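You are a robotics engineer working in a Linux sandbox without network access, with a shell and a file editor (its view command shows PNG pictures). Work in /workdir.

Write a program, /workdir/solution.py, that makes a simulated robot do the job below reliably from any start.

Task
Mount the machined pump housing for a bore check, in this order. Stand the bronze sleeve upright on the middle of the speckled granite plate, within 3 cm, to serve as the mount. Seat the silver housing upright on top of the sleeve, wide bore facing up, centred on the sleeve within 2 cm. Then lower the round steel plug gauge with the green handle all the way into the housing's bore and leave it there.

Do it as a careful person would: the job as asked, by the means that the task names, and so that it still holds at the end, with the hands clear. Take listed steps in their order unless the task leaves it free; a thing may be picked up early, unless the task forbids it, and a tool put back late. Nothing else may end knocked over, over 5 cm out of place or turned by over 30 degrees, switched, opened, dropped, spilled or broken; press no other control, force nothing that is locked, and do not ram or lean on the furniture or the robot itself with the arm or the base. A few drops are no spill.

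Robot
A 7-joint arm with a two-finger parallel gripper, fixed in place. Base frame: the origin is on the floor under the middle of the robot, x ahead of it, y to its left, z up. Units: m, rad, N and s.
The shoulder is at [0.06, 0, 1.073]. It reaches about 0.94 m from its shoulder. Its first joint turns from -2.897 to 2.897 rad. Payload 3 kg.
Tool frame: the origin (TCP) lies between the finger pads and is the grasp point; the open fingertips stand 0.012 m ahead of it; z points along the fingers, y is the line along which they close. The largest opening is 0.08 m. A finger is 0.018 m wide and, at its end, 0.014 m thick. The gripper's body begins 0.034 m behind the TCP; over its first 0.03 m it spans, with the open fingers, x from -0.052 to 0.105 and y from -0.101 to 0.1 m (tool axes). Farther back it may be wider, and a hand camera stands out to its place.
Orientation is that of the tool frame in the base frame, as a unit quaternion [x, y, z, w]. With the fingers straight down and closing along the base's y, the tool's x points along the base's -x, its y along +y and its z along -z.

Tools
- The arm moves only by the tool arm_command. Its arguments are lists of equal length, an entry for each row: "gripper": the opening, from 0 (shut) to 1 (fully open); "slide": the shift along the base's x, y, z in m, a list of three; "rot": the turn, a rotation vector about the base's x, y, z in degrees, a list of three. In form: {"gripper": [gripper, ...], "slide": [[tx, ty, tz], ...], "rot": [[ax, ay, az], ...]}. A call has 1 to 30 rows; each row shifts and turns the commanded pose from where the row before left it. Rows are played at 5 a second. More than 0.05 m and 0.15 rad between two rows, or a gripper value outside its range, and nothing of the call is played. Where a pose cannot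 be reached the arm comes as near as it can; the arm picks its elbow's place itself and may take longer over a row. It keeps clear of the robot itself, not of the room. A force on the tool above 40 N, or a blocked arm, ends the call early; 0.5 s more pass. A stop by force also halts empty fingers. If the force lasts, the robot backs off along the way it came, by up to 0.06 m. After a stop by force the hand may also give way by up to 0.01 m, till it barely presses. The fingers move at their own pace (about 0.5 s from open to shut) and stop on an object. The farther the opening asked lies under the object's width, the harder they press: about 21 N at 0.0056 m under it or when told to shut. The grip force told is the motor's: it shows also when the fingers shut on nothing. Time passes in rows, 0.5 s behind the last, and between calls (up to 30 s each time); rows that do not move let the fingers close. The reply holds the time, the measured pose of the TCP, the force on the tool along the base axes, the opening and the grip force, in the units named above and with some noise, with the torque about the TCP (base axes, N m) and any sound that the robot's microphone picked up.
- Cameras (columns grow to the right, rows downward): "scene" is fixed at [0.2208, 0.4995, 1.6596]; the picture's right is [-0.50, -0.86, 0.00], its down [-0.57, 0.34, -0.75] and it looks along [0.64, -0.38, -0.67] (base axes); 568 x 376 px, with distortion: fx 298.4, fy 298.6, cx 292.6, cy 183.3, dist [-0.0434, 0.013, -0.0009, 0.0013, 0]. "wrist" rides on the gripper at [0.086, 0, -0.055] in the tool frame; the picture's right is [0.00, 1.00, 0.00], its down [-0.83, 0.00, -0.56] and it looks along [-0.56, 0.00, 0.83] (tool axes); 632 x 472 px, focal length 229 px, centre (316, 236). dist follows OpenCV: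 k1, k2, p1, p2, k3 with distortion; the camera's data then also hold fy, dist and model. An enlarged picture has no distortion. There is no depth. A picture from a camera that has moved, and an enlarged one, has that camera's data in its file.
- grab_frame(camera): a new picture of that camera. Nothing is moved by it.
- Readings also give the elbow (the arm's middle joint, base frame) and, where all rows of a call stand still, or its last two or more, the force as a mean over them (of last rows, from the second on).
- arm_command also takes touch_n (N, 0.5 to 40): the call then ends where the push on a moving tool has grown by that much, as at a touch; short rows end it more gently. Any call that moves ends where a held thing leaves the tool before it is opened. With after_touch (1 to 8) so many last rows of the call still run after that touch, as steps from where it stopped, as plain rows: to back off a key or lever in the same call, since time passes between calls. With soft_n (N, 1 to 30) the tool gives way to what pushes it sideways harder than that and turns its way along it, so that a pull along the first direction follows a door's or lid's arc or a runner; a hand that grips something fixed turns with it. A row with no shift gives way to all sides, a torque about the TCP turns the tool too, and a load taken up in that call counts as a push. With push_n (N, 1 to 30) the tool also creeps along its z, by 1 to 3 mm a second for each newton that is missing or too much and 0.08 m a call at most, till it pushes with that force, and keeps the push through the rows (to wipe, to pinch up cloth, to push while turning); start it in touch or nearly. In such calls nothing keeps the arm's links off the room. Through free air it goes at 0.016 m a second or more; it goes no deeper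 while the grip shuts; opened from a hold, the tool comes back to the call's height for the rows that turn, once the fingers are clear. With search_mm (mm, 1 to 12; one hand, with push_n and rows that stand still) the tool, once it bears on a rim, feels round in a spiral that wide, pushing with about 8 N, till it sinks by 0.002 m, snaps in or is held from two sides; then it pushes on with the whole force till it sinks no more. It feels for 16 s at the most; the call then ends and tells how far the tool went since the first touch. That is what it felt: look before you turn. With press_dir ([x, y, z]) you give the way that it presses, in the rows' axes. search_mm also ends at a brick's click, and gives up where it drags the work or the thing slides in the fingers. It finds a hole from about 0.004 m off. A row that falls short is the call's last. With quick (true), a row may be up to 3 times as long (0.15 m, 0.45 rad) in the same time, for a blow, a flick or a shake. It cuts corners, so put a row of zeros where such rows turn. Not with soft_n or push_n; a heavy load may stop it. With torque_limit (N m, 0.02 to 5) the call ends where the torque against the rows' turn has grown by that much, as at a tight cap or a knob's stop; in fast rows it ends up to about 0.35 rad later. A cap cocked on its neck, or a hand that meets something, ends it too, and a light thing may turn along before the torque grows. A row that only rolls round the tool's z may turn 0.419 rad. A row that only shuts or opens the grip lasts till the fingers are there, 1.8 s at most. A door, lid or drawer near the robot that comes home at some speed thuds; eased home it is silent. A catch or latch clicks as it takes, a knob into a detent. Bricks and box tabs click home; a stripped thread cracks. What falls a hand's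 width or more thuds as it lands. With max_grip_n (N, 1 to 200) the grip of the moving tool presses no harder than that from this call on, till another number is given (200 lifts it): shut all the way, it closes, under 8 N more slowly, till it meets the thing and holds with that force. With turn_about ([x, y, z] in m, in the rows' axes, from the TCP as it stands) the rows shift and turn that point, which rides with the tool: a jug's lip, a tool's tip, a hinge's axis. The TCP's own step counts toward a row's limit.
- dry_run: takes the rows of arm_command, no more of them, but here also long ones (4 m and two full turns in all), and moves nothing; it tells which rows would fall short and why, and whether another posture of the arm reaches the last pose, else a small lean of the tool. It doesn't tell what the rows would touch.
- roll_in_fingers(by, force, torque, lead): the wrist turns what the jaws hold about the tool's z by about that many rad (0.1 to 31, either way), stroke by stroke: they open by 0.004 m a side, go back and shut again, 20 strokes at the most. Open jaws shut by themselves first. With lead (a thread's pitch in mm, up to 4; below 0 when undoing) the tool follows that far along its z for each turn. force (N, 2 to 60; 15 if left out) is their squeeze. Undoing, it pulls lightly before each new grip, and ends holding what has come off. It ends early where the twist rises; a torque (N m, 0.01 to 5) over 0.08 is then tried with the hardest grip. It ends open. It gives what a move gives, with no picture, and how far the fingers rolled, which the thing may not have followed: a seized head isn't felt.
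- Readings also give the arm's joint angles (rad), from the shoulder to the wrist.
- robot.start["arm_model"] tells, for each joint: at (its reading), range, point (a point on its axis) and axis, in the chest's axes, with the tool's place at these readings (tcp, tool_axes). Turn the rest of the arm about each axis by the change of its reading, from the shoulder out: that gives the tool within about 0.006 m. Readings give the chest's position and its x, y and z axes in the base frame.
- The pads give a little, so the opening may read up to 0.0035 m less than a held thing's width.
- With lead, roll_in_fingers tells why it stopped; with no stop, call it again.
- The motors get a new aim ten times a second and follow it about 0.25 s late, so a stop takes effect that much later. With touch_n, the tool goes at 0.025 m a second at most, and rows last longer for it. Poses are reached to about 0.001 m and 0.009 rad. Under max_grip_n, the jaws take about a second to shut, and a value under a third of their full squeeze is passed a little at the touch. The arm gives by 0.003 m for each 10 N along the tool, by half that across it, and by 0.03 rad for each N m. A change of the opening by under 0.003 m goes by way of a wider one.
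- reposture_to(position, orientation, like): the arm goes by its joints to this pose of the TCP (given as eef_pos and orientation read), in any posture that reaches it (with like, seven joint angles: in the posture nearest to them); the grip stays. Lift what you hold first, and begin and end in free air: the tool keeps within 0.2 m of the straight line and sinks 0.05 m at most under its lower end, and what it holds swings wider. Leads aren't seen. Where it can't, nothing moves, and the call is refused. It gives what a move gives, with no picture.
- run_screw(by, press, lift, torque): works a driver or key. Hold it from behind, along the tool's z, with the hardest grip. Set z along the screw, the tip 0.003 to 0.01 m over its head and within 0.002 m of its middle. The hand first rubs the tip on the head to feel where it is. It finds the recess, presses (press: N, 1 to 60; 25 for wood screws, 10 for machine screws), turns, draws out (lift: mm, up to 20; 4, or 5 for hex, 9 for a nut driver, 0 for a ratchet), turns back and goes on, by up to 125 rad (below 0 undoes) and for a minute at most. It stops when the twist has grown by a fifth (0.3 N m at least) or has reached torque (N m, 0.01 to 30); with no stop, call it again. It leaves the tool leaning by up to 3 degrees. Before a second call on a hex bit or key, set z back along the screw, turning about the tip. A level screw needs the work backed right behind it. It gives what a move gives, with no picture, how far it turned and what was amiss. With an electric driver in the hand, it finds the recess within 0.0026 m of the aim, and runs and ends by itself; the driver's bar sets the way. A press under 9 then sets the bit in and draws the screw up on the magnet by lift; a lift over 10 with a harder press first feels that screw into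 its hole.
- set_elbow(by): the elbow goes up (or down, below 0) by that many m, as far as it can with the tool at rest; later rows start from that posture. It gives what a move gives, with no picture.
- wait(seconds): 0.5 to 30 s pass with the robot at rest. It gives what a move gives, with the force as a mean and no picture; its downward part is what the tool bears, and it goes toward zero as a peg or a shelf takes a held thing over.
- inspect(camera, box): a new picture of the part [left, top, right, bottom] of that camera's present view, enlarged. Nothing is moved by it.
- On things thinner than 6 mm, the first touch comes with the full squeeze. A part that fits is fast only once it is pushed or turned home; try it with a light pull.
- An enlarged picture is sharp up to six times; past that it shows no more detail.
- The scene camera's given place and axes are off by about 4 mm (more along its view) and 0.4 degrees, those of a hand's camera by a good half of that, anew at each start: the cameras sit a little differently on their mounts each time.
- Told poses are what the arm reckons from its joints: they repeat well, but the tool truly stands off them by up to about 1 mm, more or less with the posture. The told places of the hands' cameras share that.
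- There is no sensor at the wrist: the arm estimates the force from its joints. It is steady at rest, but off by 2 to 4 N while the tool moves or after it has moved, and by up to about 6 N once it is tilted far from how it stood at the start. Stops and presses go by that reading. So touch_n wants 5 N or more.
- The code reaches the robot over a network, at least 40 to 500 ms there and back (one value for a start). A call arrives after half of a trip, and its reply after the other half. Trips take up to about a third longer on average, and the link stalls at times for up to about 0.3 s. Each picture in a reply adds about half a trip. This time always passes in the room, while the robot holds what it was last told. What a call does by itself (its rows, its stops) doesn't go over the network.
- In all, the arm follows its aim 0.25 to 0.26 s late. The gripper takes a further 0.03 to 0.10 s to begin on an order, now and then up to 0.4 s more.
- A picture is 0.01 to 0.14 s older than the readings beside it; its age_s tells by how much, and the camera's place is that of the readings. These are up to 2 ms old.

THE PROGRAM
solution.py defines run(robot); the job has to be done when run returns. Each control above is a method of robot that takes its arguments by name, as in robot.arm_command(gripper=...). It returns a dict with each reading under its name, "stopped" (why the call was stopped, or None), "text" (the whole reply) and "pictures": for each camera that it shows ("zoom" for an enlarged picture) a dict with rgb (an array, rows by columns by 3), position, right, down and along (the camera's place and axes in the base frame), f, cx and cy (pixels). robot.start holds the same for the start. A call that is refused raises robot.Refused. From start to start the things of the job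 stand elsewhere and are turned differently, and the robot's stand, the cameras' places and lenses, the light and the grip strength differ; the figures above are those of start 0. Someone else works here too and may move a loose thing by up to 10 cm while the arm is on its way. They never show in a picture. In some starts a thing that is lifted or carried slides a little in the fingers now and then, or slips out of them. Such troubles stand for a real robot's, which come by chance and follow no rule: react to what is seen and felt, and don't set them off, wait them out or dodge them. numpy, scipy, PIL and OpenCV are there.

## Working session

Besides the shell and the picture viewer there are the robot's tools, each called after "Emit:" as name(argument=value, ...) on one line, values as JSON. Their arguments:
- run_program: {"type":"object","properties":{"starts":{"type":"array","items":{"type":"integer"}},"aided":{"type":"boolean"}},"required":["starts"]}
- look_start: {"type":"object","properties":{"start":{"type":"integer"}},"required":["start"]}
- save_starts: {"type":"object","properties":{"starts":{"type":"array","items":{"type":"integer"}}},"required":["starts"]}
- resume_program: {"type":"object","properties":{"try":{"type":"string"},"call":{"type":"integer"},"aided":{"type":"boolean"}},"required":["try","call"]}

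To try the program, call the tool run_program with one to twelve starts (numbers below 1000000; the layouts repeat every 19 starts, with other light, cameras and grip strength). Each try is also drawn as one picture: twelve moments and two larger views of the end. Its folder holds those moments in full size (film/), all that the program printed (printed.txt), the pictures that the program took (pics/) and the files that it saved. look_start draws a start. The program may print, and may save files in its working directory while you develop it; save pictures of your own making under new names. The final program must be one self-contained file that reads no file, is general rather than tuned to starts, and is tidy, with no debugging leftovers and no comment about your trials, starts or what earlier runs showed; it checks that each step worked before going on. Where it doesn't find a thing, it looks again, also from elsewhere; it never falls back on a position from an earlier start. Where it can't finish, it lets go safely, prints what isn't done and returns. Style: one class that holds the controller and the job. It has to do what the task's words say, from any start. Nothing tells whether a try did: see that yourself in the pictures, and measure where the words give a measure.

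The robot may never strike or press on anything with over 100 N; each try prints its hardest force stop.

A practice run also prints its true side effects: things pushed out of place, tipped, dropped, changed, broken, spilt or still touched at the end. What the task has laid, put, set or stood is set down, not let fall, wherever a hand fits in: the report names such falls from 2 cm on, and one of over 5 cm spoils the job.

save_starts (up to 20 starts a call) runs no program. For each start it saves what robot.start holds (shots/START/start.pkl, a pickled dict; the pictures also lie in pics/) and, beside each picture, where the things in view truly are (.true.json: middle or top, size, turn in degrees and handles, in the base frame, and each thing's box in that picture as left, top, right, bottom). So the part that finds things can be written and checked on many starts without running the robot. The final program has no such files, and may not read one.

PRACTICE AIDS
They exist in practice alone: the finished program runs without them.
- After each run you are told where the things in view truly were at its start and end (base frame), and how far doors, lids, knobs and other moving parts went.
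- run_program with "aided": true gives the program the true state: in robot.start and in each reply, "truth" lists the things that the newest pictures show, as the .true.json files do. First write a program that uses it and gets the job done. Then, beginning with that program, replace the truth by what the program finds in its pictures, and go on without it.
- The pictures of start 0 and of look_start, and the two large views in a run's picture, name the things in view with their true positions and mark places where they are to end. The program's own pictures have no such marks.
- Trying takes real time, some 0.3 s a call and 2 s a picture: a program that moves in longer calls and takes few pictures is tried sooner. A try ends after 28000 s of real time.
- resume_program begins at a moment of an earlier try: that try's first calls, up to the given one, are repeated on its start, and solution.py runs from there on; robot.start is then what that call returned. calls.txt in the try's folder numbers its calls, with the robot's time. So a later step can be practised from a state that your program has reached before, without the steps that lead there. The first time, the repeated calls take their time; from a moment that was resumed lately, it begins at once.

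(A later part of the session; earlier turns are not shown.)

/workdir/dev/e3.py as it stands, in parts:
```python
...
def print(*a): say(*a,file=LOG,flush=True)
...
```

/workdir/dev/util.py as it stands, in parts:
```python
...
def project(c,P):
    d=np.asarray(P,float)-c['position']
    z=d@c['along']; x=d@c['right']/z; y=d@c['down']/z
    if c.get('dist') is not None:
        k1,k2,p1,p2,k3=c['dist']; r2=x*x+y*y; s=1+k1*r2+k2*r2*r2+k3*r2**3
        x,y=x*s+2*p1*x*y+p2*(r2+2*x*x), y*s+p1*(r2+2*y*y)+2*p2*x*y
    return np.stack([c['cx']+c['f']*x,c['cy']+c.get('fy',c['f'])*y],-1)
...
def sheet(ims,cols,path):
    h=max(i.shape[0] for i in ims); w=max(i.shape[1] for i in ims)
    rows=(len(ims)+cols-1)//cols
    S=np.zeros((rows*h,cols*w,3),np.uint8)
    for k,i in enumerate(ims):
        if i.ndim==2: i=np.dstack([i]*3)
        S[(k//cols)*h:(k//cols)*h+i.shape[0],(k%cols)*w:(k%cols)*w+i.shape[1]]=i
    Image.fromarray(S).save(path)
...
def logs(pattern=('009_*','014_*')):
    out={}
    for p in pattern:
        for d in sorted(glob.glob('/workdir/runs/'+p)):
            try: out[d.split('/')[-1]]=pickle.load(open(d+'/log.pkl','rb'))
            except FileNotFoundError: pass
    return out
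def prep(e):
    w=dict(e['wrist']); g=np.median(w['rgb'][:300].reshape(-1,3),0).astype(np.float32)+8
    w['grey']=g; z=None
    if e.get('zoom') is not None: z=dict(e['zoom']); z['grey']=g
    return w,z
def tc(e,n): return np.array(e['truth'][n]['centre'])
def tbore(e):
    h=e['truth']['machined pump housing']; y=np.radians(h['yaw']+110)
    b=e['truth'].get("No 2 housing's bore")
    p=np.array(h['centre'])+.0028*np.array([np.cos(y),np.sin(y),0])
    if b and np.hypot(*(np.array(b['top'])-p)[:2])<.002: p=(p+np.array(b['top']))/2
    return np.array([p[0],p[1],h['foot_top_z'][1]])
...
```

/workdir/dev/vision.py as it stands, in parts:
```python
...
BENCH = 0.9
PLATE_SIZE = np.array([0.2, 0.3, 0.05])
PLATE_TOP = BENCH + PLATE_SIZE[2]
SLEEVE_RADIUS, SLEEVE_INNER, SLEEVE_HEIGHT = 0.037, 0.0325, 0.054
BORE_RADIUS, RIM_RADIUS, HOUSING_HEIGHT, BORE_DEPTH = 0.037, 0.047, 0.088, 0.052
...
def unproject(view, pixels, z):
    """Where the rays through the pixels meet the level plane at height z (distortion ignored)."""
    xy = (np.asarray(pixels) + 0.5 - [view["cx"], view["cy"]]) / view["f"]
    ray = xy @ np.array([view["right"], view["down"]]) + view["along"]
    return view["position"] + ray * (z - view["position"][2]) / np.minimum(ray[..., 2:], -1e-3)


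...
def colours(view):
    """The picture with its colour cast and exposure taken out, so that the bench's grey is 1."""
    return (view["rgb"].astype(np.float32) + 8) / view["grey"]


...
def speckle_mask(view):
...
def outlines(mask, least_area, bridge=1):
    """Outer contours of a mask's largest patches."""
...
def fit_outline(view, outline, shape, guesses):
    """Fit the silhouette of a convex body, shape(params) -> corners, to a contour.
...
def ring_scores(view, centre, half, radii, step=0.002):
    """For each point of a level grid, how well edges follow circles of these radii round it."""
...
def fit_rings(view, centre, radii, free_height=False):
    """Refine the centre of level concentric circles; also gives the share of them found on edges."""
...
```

View /tmp/s.png

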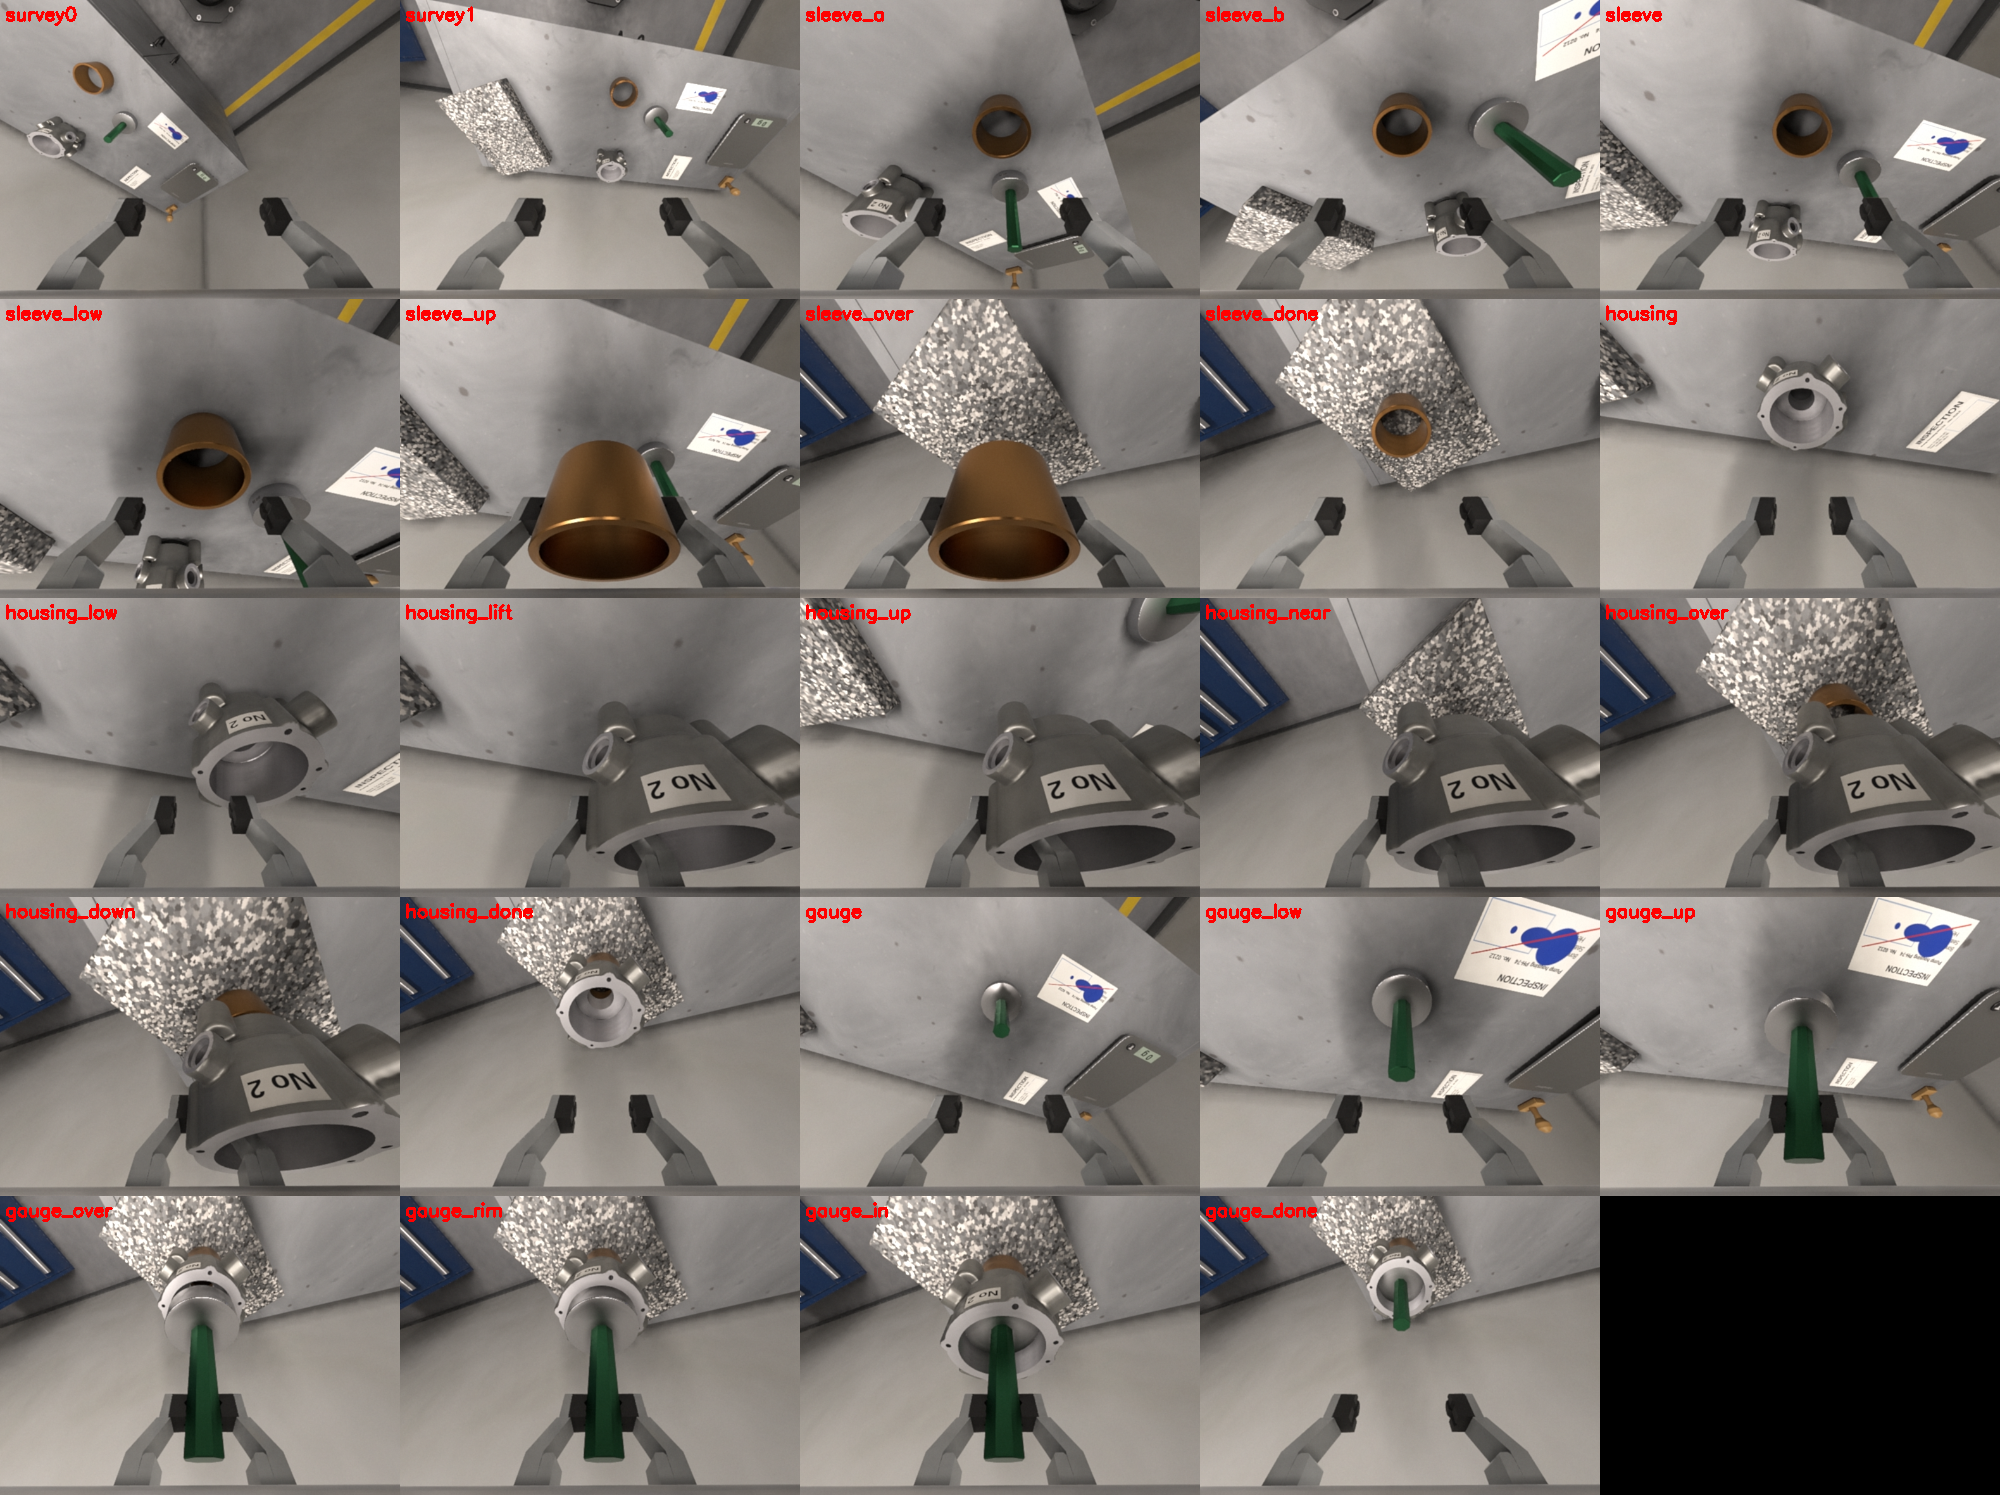

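```bash
cd /workdir && cat > /tmp/a.py <<'E'
import sys,time; sys.path.insert(0,'dev')
from util import logs,prep,tc,tbore,sheet
from vision import *
np.set_printoptions(suppress=True,precision=1,linewidth=220)
L=logs()
def plate_shape(p):
    c=np.array([[x,y,z] for x in(-.5,.5) for y in (-.5,.5) for z in (0,1)])*PLATE_SIZE
    return Rotation.from_euler('z',p[2]).apply(c)+[p[0],p[1],BENCH]
def find_plate(w):
    best=None
    for o in outlines(speckle_mask(w),1500)[:2]:
        c=unproject(w,o.mean(0),PLATE_TOP)
        p,s=fit_outline(w,o,plate_shape,[[c[0],c[1],a] for a in np.arange(4)*np.pi/4])
        if best is None or s>best[1]: best=(p,s)
    return best
for k,l in L.items():
    if k.endswith('16'): continue
    out=k
    for e in l:
        if e['tag'] in('survey0','survey1','sleeve_over','sleeve_done','housing_done'):
            w,z=prep(e); t=time.time(); b=find_plate(w)
            if b is None: out+=' | none'; continue
            out+=f" | {(b[0][:2]-tc(e,'granite surface plate')[:2])*1000} {b[1]:.2f}"
    print(out, round(time.time()-t,2))
E
python3 /tmp/a.py
```

```text
009_start0 | [-2.8 -5.7] 0.90 | [-1.7 -6. ] 0.91 | [-2147.3    -8.7] 0.00 | [ 70.  -19.7] 0.80 | [-606.6  570.1] 0.00 0.06
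009_start1 | [4.2e+02 1.0e+11] 0.00 | [ 6.2 -1.8] 0.97 | [-556.2  565.3] 0.00 | [68.2  2. ] 0.81 | [-557.7 2338.8] 0.00 0.08
009_start11 | [3.7 1. ] 0.96 | [-3.1 -3.2] 0.93 | [   91.7 -8481.2] 0.00 | [  159.7 -2668.6] 0.00 | [-650.9 -608.8] 0.00 0.05
009_start14 | [ -321.1 -2872.6] 0.00 | [ 0.8 -0.6] 0.93 | [-12500.4    -18.9] 0.00 | [32.4  9.9] 0.74 | [-20763.5    -24.5] 0.00 0.06
009_start2 | [    59.9 -24610.3] 0.00 | [5.  0.6] 0.94 | [19.  10.5] 0.83 | [26.8 21.2] 0.82 | [ 4.3 -1.3] 0.48 0.1
009_start3 | [3.9 3.1] 0.99 | [ 3.  -3.1] 0.93 | [-4919.8   -35.3] 0.00 | [68.7  6.7] 0.67 | [-26518.     -17.1] 0.00 0.05
014_start10 | [ 2.5 -1.1] 0.90 | [3.  1.3] 0.91 | [-2223.9   -12.2] 0.00 | [17.1  2.7] 0.87 | [-9179.9   -12.6] 0.00 0.05
014_start13 | [  144.9 -7523. ] 0.00 | [-3.   0.7] 0.95 | [48.2 19.4] 0.58 | [57.1 20.8] 0.68 | [-606.1 -478.4] 0.00 0.06
014_start15 | [-0.5 -4.7] 0.92 | [1.  0.1] 0.95 | [10.9  1.2] 0.90 | [15.4  5.3] 0.82 0.08
014_start17 | [-2.8  7. ] 0.92 | [1.8 4.2] 0.95 | [-1124.7   -50.6] 0.00 | [42.7 38.3] 0.76 | [-703.1  -48.1] 0.00 0.06
014_start18 | [-1.  -3.9] 0.93 | [-1.9 -5.5] 0.93 | [12.8  5.2] 0.87 | [19.7 18. ] 0.83 | [10.2  6.8] 0.87 0.05
014_start4 | [ 1.7 -6. ] 0.95 | [ 0.2 -3.7] 0.94 | [ 4.2 -2.1] 0.96 | [  133.3 -3051. ] 0.00 | [21.4  8.9] 0.86 0.06
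014_start5 | [2.3e+10 1.1e+03] 0.00 | [ 2.9 -6.1] 0.93 | [-3837.2    -9.2] 0.00 | [42.2 72.6] 0.70 | [-4682.6   -15.8] 0.00 0.05
014_start6 | [-329.4  109.5] 0.12 | [ 5.1 -2.3] 0.92 | [-2665.3   -32.1] 0.00 | [30.4 10.5] 0.66 | [-4875.5   -21.7] 0.00 0.05
014_start7 | [ -339.2 -1769.8] 0.00 | [ 2.7 -0.8] 0.91 | [-4163.5   -19.4] 0.00 | [30.4 19.4] 0.67 | [-7316.3   -14.7] 0.00 0.06
014_start8 | [ 1.2 10.7] 0.96 | [4.3 5.8] 0.97 | [13.5 18.2] 0.78 | [26.3 26.4] 0.79 | [-565.4 -543.9] 0.00 0.05
014_start9 | [ 6.8 -1.9] 0.94 | [-1.2 -9.2] 0.93 | [-806.7  -37.6] 0.00 | [43.3 68.2] 0.60 | [-1.1e+09 -3.7e+01] 0.00 0.05
```

```bash
cd /workdir && cat > /tmp/a.py <<'E'
import sys,time; sys.path.insert(0,'dev')
from util import logs,prep,tc,tbore,sheet
from vision import *
np.set_printoptions(suppress=True,precision=1,linewidth=250,floatmode='fixed',sign=' ')
L=logs()
for k,l in L.items():
    if k.endswith('16'): continue
    out=k[4:].ljust(8)
    for e in l:
        w,z=prep(e); R=Rotation.from_quat(e['q'])
        if e['tag'] in('sleeve_a','sleeve_b','sleeve','sleeve_done'):
            P=tc(e,'bronze sleeve')+[0,0,.027]; radii=(SLEEVE_INNER,SLEEVE_RADIUS)
        elif e['tag'] in('housing','housing_done'):
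            P=tbore(e); radii=(BORE_RADIUS,RIM_RADIUS)
        else: continue
        g,s=ring_scores(z,P,.02,radii,.001); i=np.unravel_index(s.argmax(),s.shape); c=g[i]
        c,q=fit_rings(z,c,radii,True)
        out+=f" |{R.inv().apply(c-P)*1000} {s.max():.2f} {q:.2f}"
    print(out)
E
python3 /tmp/a.py
```

```text
start0   |[-0.8 -2.6 -1.1] 0.80 0.86 |[-1.1 -1.6 -1.6] 0.76 0.82 |[-0.9 -1.8 -1.7] 0.71 0.85 |[-1.1 -1.3 -1.3] 0.49 0.79 |[ 0.1 -1.6 -3.1] 0.63 0.89 |[-0.3 -1.3 -2.7] 0.67 0.90
start1   |[-1.1  1.0  4.8] 0.77 0.86 |[-2.8  0.0  4.7] 0.58 0.93 |[-1.4  0.1  4.2] 0.67 0.81 |[-1.1 -0.1  3.7] 0.37 0.81 |[-1.0  0.5  2.7] 0.73 0.88 |[-1.5  0.3  2.6] 0.63 0.88
start11  |[-0.8 -2.0  5.6] 0.78 0.85 |[-3.2 -0.9  4.9] 0.58 0.85 |[-2.2 -1.9  5.2] 0.70 0.91 |[-2.7 -5.8  3.4] 0.42 0.36 |[-1.5 -1.9  3.6] 0.64 0.89 |[-1.8 -1.5  3.6] 0.63 0.90
start14  |[-3.1 -1.0  3.2] 0.80 0.90 |[-1.8 -0.9  3.2] 0.70 0.89 |[-2.2 -0.5  3.2] 0.75 0.88 |[ 0.0  4.1  2.1] 0.41 0.37 |[-1.9 -0.2  0.8] 0.79 0.88 |[-1.5 -0.2  1.2] 0.78 0.90
start2   |[-1.3 -0.2  0.6] 0.71 0.86 |[-1.8  0.3  0.4] 0.71 0.76 |[-1.5 -0.0  0.3] 0.64 0.90 |[-2.0 -0.3 -1.1] 0.43 0.79 |[-1.0 -0.5 -1.2] 0.75 0.89 |[-2.2 -0.1 -1.6] 0.76 0.88
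start3   |[-3.4 -1.9  3.9] 0.73 0.84 |[-1.2 -2.7  2.6] 0.71 0.90 |[-2.1 -2.6  3.5] 0.64 0.82 |[ 1.8  0.8  1.4] 0.38 0.43 |[-0.8 -2.6  1.3] 0.76 0.90 |[-0.9 -3.3  1.1] 0.65 0.86
start10  |[-8.3 -4.0  2.9] 0.54 0.36 |[-4.1  0.0  3.5] 0.60 0.92 |[-4.3  0.0  3.0] 0.67 0.91 |[-4.2 -0.5  2.6] 0.39 0.84 |[-4.4 -0.1  1.4] 0.81 0.88 |[-3.3 -0.4  1.1] 0.76 0.82
start13  |[ 1.5  2.6  4.7] 0.71 0.92 |[ 2.7  1.9  3.5] 0.70 0.82 |[ 1.9  2.4  4.8] 0.65 0.87 |[ 9.8  2.9 -7.3] 0.36 0.40 |[ 3.0  1.4  2.3] 0.66 0.90 |[ 2.8  1.7  2.2] 0.63 0.86
start15  |[ 0.4 -2.5  5.1] 0.76 0.88 |[ 3.6  0.0  3.7] 0.59 0.38 |[ 0.0 -2.8  4.8] 0.71 0.91 |[-0.2 -7.2  3.0] 0.38 0.36 |[ 0.5 -2.0  3.0] 0.72 0.89 |[-42.0  46.8   1.3] 0.17 0.25 |[-39.6  47.4   2.2] 0.17 0.27
start17  |[-1.4  3.6  3.2] 0.69 0.92 |[ 3.0  7.0  3.4] 0.64 0.37 |[-0.4  3.9  3.0] 0.66 0.84 |[ 0.4  4.2  1.8] 0.40 0.85 |[ 0.0  4.1  1.3] 0.78 0.89 |[-0.6  3.9  1.6] 0.77 0.88 |[ 0.7  4.3  1.3] 0.69 0.86
start18  |[ 2.2 -0.1  1.5] 0.81 0.89 |[ 2.2  1.2  1.0] 0.78 0.88 |[ 2.2  0.5  0.9] 0.78 0.84 |[ 2.0  1.0 -0.0] 0.40 0.80 |[ 2.5  0.4 -0.1] 0.77 0.88 |[ 2.2  1.4  0.2] 0.72 0.85
start4   |[ 1.8 -2.8  2.8] 0.75 0.87 |[ 0.1 -2.9  2.8] 0.65 0.80 |[ 1.5 -3.0  2.2] 0.71 0.82 |[ 1.3 -3.2  2.1] 0.40 0.84 |[ 1.8 -3.1  0.8] 0.77 0.90 |[ 0.9 -3.1  1.1] 0.69 0.85
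start5   |[ 2.2 -2.6  0.9] 0.72 0.87 |[-0.4 -2.4 -0.4] 0.63 0.77 |[ 0.8 -3.3  0.3] 0.57 0.85 |[ 0.7 -3.0 -0.9] 0.41 0.78 |[ 1.2 -2.6 -1.3] 0.76 0.90 |[ 1.6 -2.3 -1.3] 0.77 0.93 |[ 1.5 -2.6 -1.3] 0.75 0.91 |[ 1.0 -2.2 -1.8] 0.72 0.88
start6   |[-1.1 -0.8  1.5] 0.80 0.88 |[-3.0 -1.6  0.4] 0.77 0.88 |[-1.7 -1.8  0.7] 0.72 0.88 |[-1.8 -1.3 -0.2] 0.40 0.80 |[-1.1 -1.0 -1.4] 0.76 0.87 |[-1.6 -1.1 -1.5] 0.69 0.83
start7   |[-2.4  0.6 -2.4] 0.75 0.82 |[-2.3  2.4 -2.9] 0.69 0.90 |[-2.6  1.1 -2.7] 0.65 0.85 |[-1.6  1.6 -4.4] 0.55 0.70 |[-1.8  1.1 -4.9] 0.45 0.88 |[-1.9  1.3 -4.7] 0.46 0.86
start8   |[-1.4  1.4  1.5] 0.81 0.89 |[-2.6  3.2  2.2] 0.68 0.88 |[-1.9  2.1  1.3] 0.79 0.78 |[-0.8  6.6  0.6] 0.37 0.40 |[-2.1  2.1  0.1] 0.79 0.90 |[-1.9  2.1  0.1] 0.78 0.91 |[-1.6  2.5  0.4] 0.73 0.89
start9   |[ 3.7  1.2 -2.1] 0.71 0.90 |[ 3.1 -0.4 -1.8] 0.71 0.82 |[ 4.3  1.1 -2.7] 0.67 0.80 |[ 4.1  1.1 -3.0] 0.52 0.78 |[ 4.6  1.0 -4.2] 0.58 0.90 |[ 4.9  0.8 -4.5] 0.54 0.86
```

```bash
cd /workdir && cat > /tmp/b.py <<'E'
import sys; sys.path.insert(0,'dev')
from util import *
L=logs()
ims=[]
for k in ['009_start0','009_start3','014_start5','014_start8','014_start13']:
    for tag in('sleeve','housing','gauge','gauge_over'):
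        e=[e for e in L[k] if e['tag']==tag][0]
        ims.append(cv2.resize(e['zoom']['rgb'],(474,354)))
sheet(ims,4,'/tmp/s.png')
E
python3 /tmp/b.py
```

```text
(no output)
```

View /tmp/s.png

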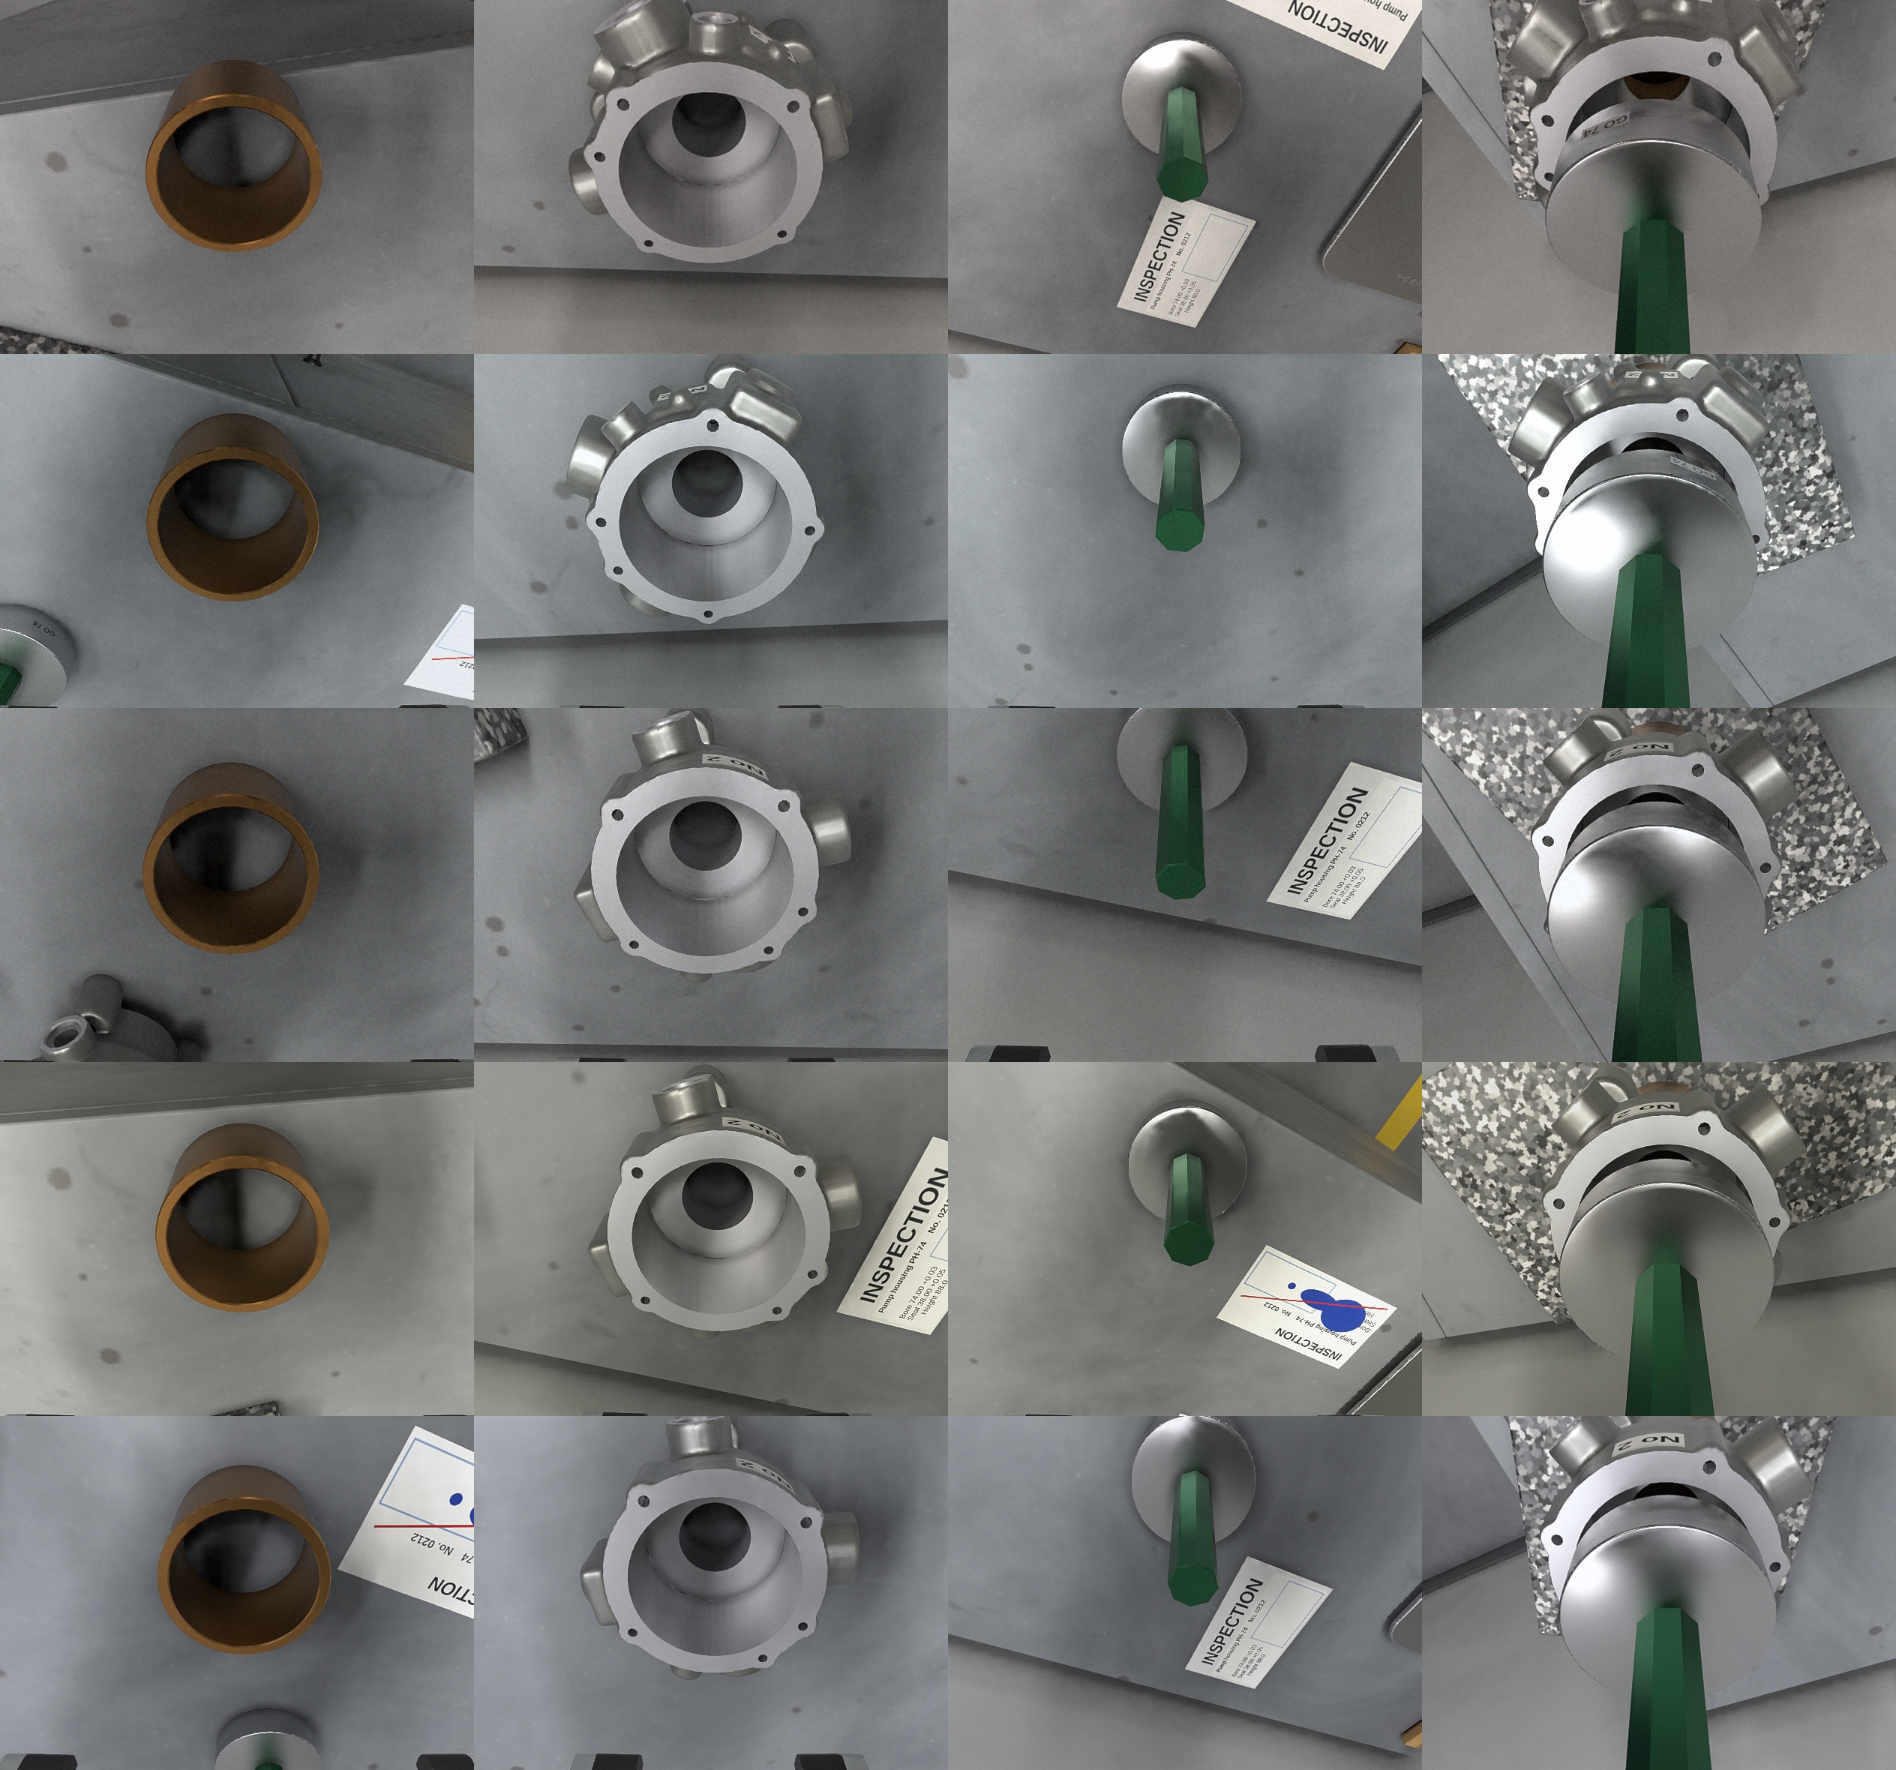

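```bash
cd /workdir && cat > /tmp/b.py <<'E'
import sys; sys.path.insert(0,'dev')
from util import *
L=logs()
ims=[]
for k in L:
    e=[e for e in L[k] if e['tag']=='survey1'][0]
    im=e['wrist']['rgb']
    ims.append(cv2.resize(np.hstack([im[295:395,150:250],im[295:395,382:482]]),None,fx=3,fy=3,interpolation=cv2.INTER_CUBIC))
    print(k,e['opening'],e['wrist']['f'],e['wrist']['cx'],e['wrist']['cy'],e['wrist'].get('dist'))
sheet(ims,3,'/tmp/s.png')
E
python3 /tmp/b.py
```

```text
009_start0 0.0801 229.1 316.0 236.0 None
009_start1 0.08 229.1 316.0 236.0 None
009_start11 0.0801 229.1 316.0 236.0 None
009_start14 0.0799 229.1 316.0 236.0 None
009_start2 0.0801 229.1 316.0 236.0 None
009_start3 0.08 229.1 316.0 236.0 None
014_start10 0.0801 229.1 316.0 236.0 None
014_start13 0.0801 229.1 316.0 236.0 None
014_start15 0.08 229.1 316.0 236.0 None
014_start16 0.0799 229.1 316.0 236.0 None
014_start17 0.0801 229.1 316.0 236.0 None
014_start18 0.08 229.1 316.0 236.0 None
014_start4 0.08 229.1 316.0 236.0 None
014_start5 0.08 229.1 316.0 236.0 None
014_start6 0.0801 229.1 316.0 236.0 None
014_start7 0.08 229.1 316.0 236.0 None
014_start8 0.08 229.1 316.0 236.0 None
014_start9 0.0801 229.1 316.0 236.0 None
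```

View /tmp/s.png

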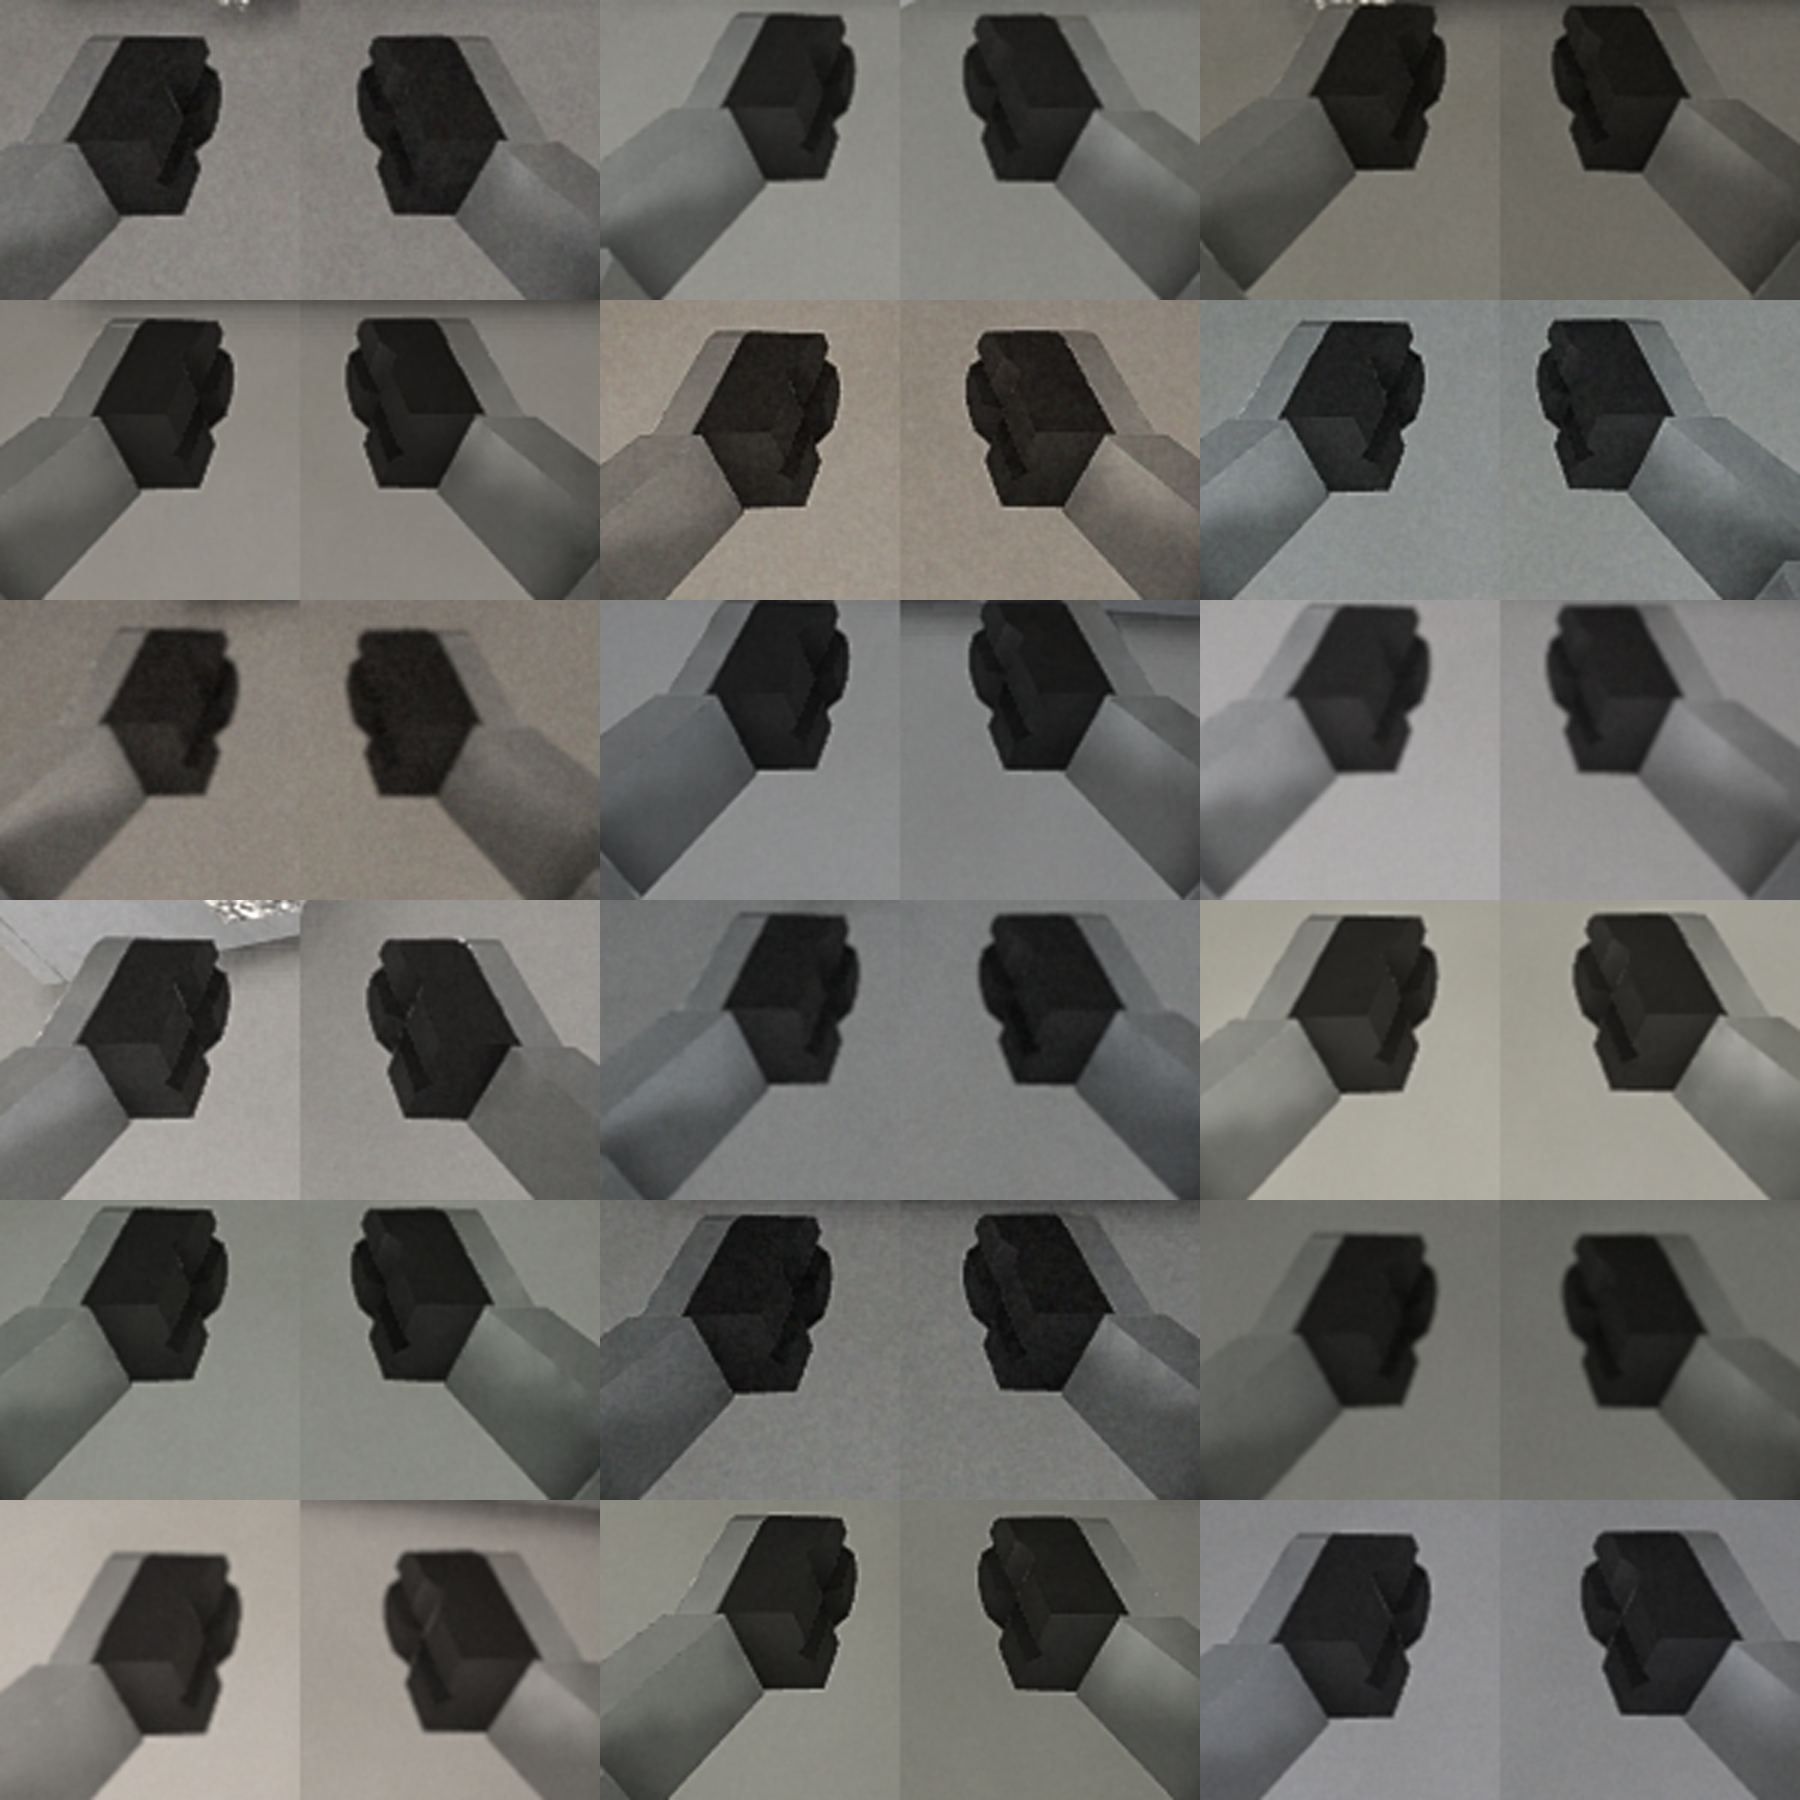

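```bash
cd /workdir && cat > /tmp/a.py <<'E'
import sys,time; sys.path.insert(0,'dev')
from util import logs,prep,tc,tbore,sheet
from vision import *
np.set_printoptions(suppress=True,precision=1,linewidth=250,floatmode='fixed',sign=' ')
L=logs()
def pads(w,p,R,frac=.4):
    shade=cv2.GaussianBlur(colours(w).mean(2),(0,0),.8)
    out=[]
    for s in(-1,1):
        u,v=project(w,p+R.apply([0.004,s*.046,0])).astype(int)
        win=shade[v-50:v+50,u-45:u+45]
        lo,hi=np.percentile(win,[5,60])
        m=cv2.morphologyEx((win<lo+frac*(hi-lo)).astype(np.uint8),cv2.MORPH_OPEN,np.ones((3,3),np.uint8))
        n,lab,st,cen=cv2.connectedComponentsWithStats(m)
        i=lab[50,45]
        out.append((cen[i]+[u-45,v-50],st[i,4],m*255))
    return out
def locate(w,px,sep,p,R):
    xy=(np.array(px)+.5-[w['cx'],w['cy']])/w['f']
    depth=sep/np.linalg.norm(xy[0]-xy[1])
    P=w['position']+depth*(xy.mean(0)@np.array([w['right'],w['down']])+w['along'])
    return R.inv().apply(P-p)
A=[];B=[];ims=[]
for k,l in L.items():
    if k.endswith('16'): continue
    out=k[4:].ljust(8); b=[]
    for e in l:
        w,z=prep(e); R=Rotation.from_quat(e['q'])
        if e['tag'] in('survey0','survey1','sleeve','sleeve_done'):
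            r=pads(w,e['p'],R); a=locate(w,[r[0][0],r[1][0]],.092,e['p'],R)*1000
            out+=f" |{a} {r[0][1]} {r[1][1]}"
            if e['tag']=='survey1': A.append(a); ims+=[r[0][2],r[1][2]]
        if e['tag'] in('housing','housing_done'):
            P=tbore(e); radii=(BORE_RADIUS,RIM_RADIUS)
            g,s=ring_scores(z,P,.02,radii,.001); i=np.unravel_index(s.argmax(),s.shape); c=g[i]
            c,q=fit_rings(z,c,radii,True)
            if q>.7: b.append(R.inv().apply(c-P)*1000)
    B.append(np.mean(b,0))
    print(out,'||',B[-1],A[-1]-B[-1])
D=np.array(A)-B
print(D.mean(0),D.std(0),np.std(B,0))
sheet(ims,12,'/tmp/s.png')
E
python3 /tmp/a.py
```

```text
start0   |[-1.5 -2.7  1.2] 2163 2072 |[-1.3 -2.7 -0.2] 2144 2080 |[-2.4 -2.4  0.8] 2153 2282 |[-1.9 -2.4 -0.5] 2154 2169 || [-0.1 -1.5 -2.9] [-1.2 -1.3  2.6]
start1   |[-3.0  2.0  6.5] 1792 1824 |[-2.6  1.2  6.0] 1762 1813 |[-2.6  1.3  6.4] 1789 1845 |[-3.2  1.2  6.0] 1778 1831 || [-1.3  0.4  2.7] [-1.3  0.8  3.3]
start11  |[-3.5 -1.0  7.4] 1781 1794 |[-2.6 -1.1  6.9] 1819 1780 |[-4.0 -1.0  7.2] 1819 1804 |[-3.2 -0.0  6.7] 1797 1882 || [-1.7 -1.7  3.6] [-0.9  0.6  3.3]
start14  |[-3.9 -0.9  5.0] 1922 1837 |[-2.2 -0.1  4.9] 1902 1837 |[-2.5  0.0  6.1] 2114 1942 |[-2.4 -1.0  5.0] 1891 1849 || [-1.7 -0.2  1.0] [-0.5  0.0  3.9]
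start2   |[-2.2 -0.6  1.7] 2182 2054 |[-2.6 -0.5  2.2] 2039 2057 |[-2.8 -0.6  2.0] 2042 2053 |[-3.0 -0.1  2.0] 2023 2069 || [-1.6 -0.3 -1.4] [-1.0 -0.2  3.6]
start3   |[-2.6 -1.8  5.1] 1973 1826 |[-2.3 -2.6  4.7] 1941 1832 |[-2.4 -2.3  4.7] 1952 1827 |[-2.0 -3.0  5.1] 1926 1855 || [-0.9 -2.9  1.2] [-1.5  0.3  3.5]
start10  |[-5.3  0.6  5.8] 1783 1778 |[-5.2  0.4  5.2] 1784 1772 |[-5.3  0.2  5.3] 1808 1778 |[-4.6  0.3  4.1] 1766 1776 || [-3.9 -0.2  1.2] [-1.4  0.6  3.9]
start13  |[ 1.6  2.2  5.1] 1984 1970 |[ 0.9  1.8  5.5] 1902 1954 |[ 1.3  2.2  5.3] 1933 1959 |[ 1.1  1.3  5.3] 1898 1981 || [ 2.9  1.6  2.3] [-2.0  0.2  3.2]
start15  |[-1.2 -2.6  5.9] 1849 1836 |[-0.7 -2.9  5.8] 1866 1789 |[-0.6 -2.6  6.1] 1942 1811 |[-1.2 -3.0  5.9] 1858 1825 || [ 0.5 -2.0  3.0] [-1.2 -0.9  2.9]
start17  |[ 1.4  4.6  7.0] 2251 2051 |[-1.1  3.8  4.7] 1836 1960 |[-1.4  4.1  5.0] 1834 2026 |[-0.9  4.0  4.4] 1826 1946 || [ 0.0  4.1  1.4] [-1.1 -0.3  3.2]
start18  |[ 0.1 -0.4  1.3] 2290 2103 |[-0.4 -0.1  2.4] 2065 2120 |[-0.4  0.4  1.8] 2073 2228 |[ 0.3  1.0  2.4] 2073 2116 || [ 2.3  0.9  0.0] [-2.7 -1.0  2.4]
start4   |[ 0.9 -3.1  4.6] 2031 1924 |[-0.0 -3.3  4.3] 2002 1937 |[-0.2 -3.1  4.3] 2039 1954 |[-1.0 -2.9  3.7] 1995 1948 || [ 1.4 -3.1  0.9] [-1.4 -0.2  3.3]
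start5   |[ 1.9 -1.3  2.1] 2091 2066 |[ 0.5 -1.9  2.9] 2102 2057 |[-2.2 -2.4  2.8] 2116 2665 |[-0.0 -1.1  2.3] 2080 2094 || [ 1.3 -2.4 -1.4] [-0.8  0.5  4.3]
start6   |[-1.7 -0.4  1.9] 1949 1949 |[-2.0 -0.5  1.9] 1948 1950 |[-2.2 -1.1  2.0] 1969 1971 |[-2.8 -1.3  2.3] 1927 1947 || [-1.4 -1.1 -1.5] [-0.6  0.6  3.3]
start7   |[-2.8  0.3 -1.6] 2172 2188 |[-3.0  0.9 -2.0] 2155 2175 |[-2.2  0.3  0.2] 2194 3016 |[-3.5  2.3 -1.1] 2124 2202 || [-1.8  1.2 -4.8] [-1.1 -0.3  2.8]
start8   |[-2.1  1.2  4.5] 2053 2029 |[-1.9  2.0  3.2] 1946 2035 |[-2.2  1.9  3.3] 2094 2072 |[-2.5  1.9  3.7] 1948 2039 || [-1.9  2.3  0.2] [-0.0 -0.2  2.9]
start9   |[ 2.4  1.5 -1.0] 2309 2259 |[ 2.4  0.5 -0.6] 2257 2306 |[ 2.6  1.4 -1.1] 2267 2282 |[ 2.2  0.8 -1.8] 2237 2305 || [ 4.8  0.9 -4.4] [-2.3 -0.4  3.7]
[-1.2 -0.1  3.3] [ 0.6  0.6  0.5] [ 2.1  1.9  2.4]
```

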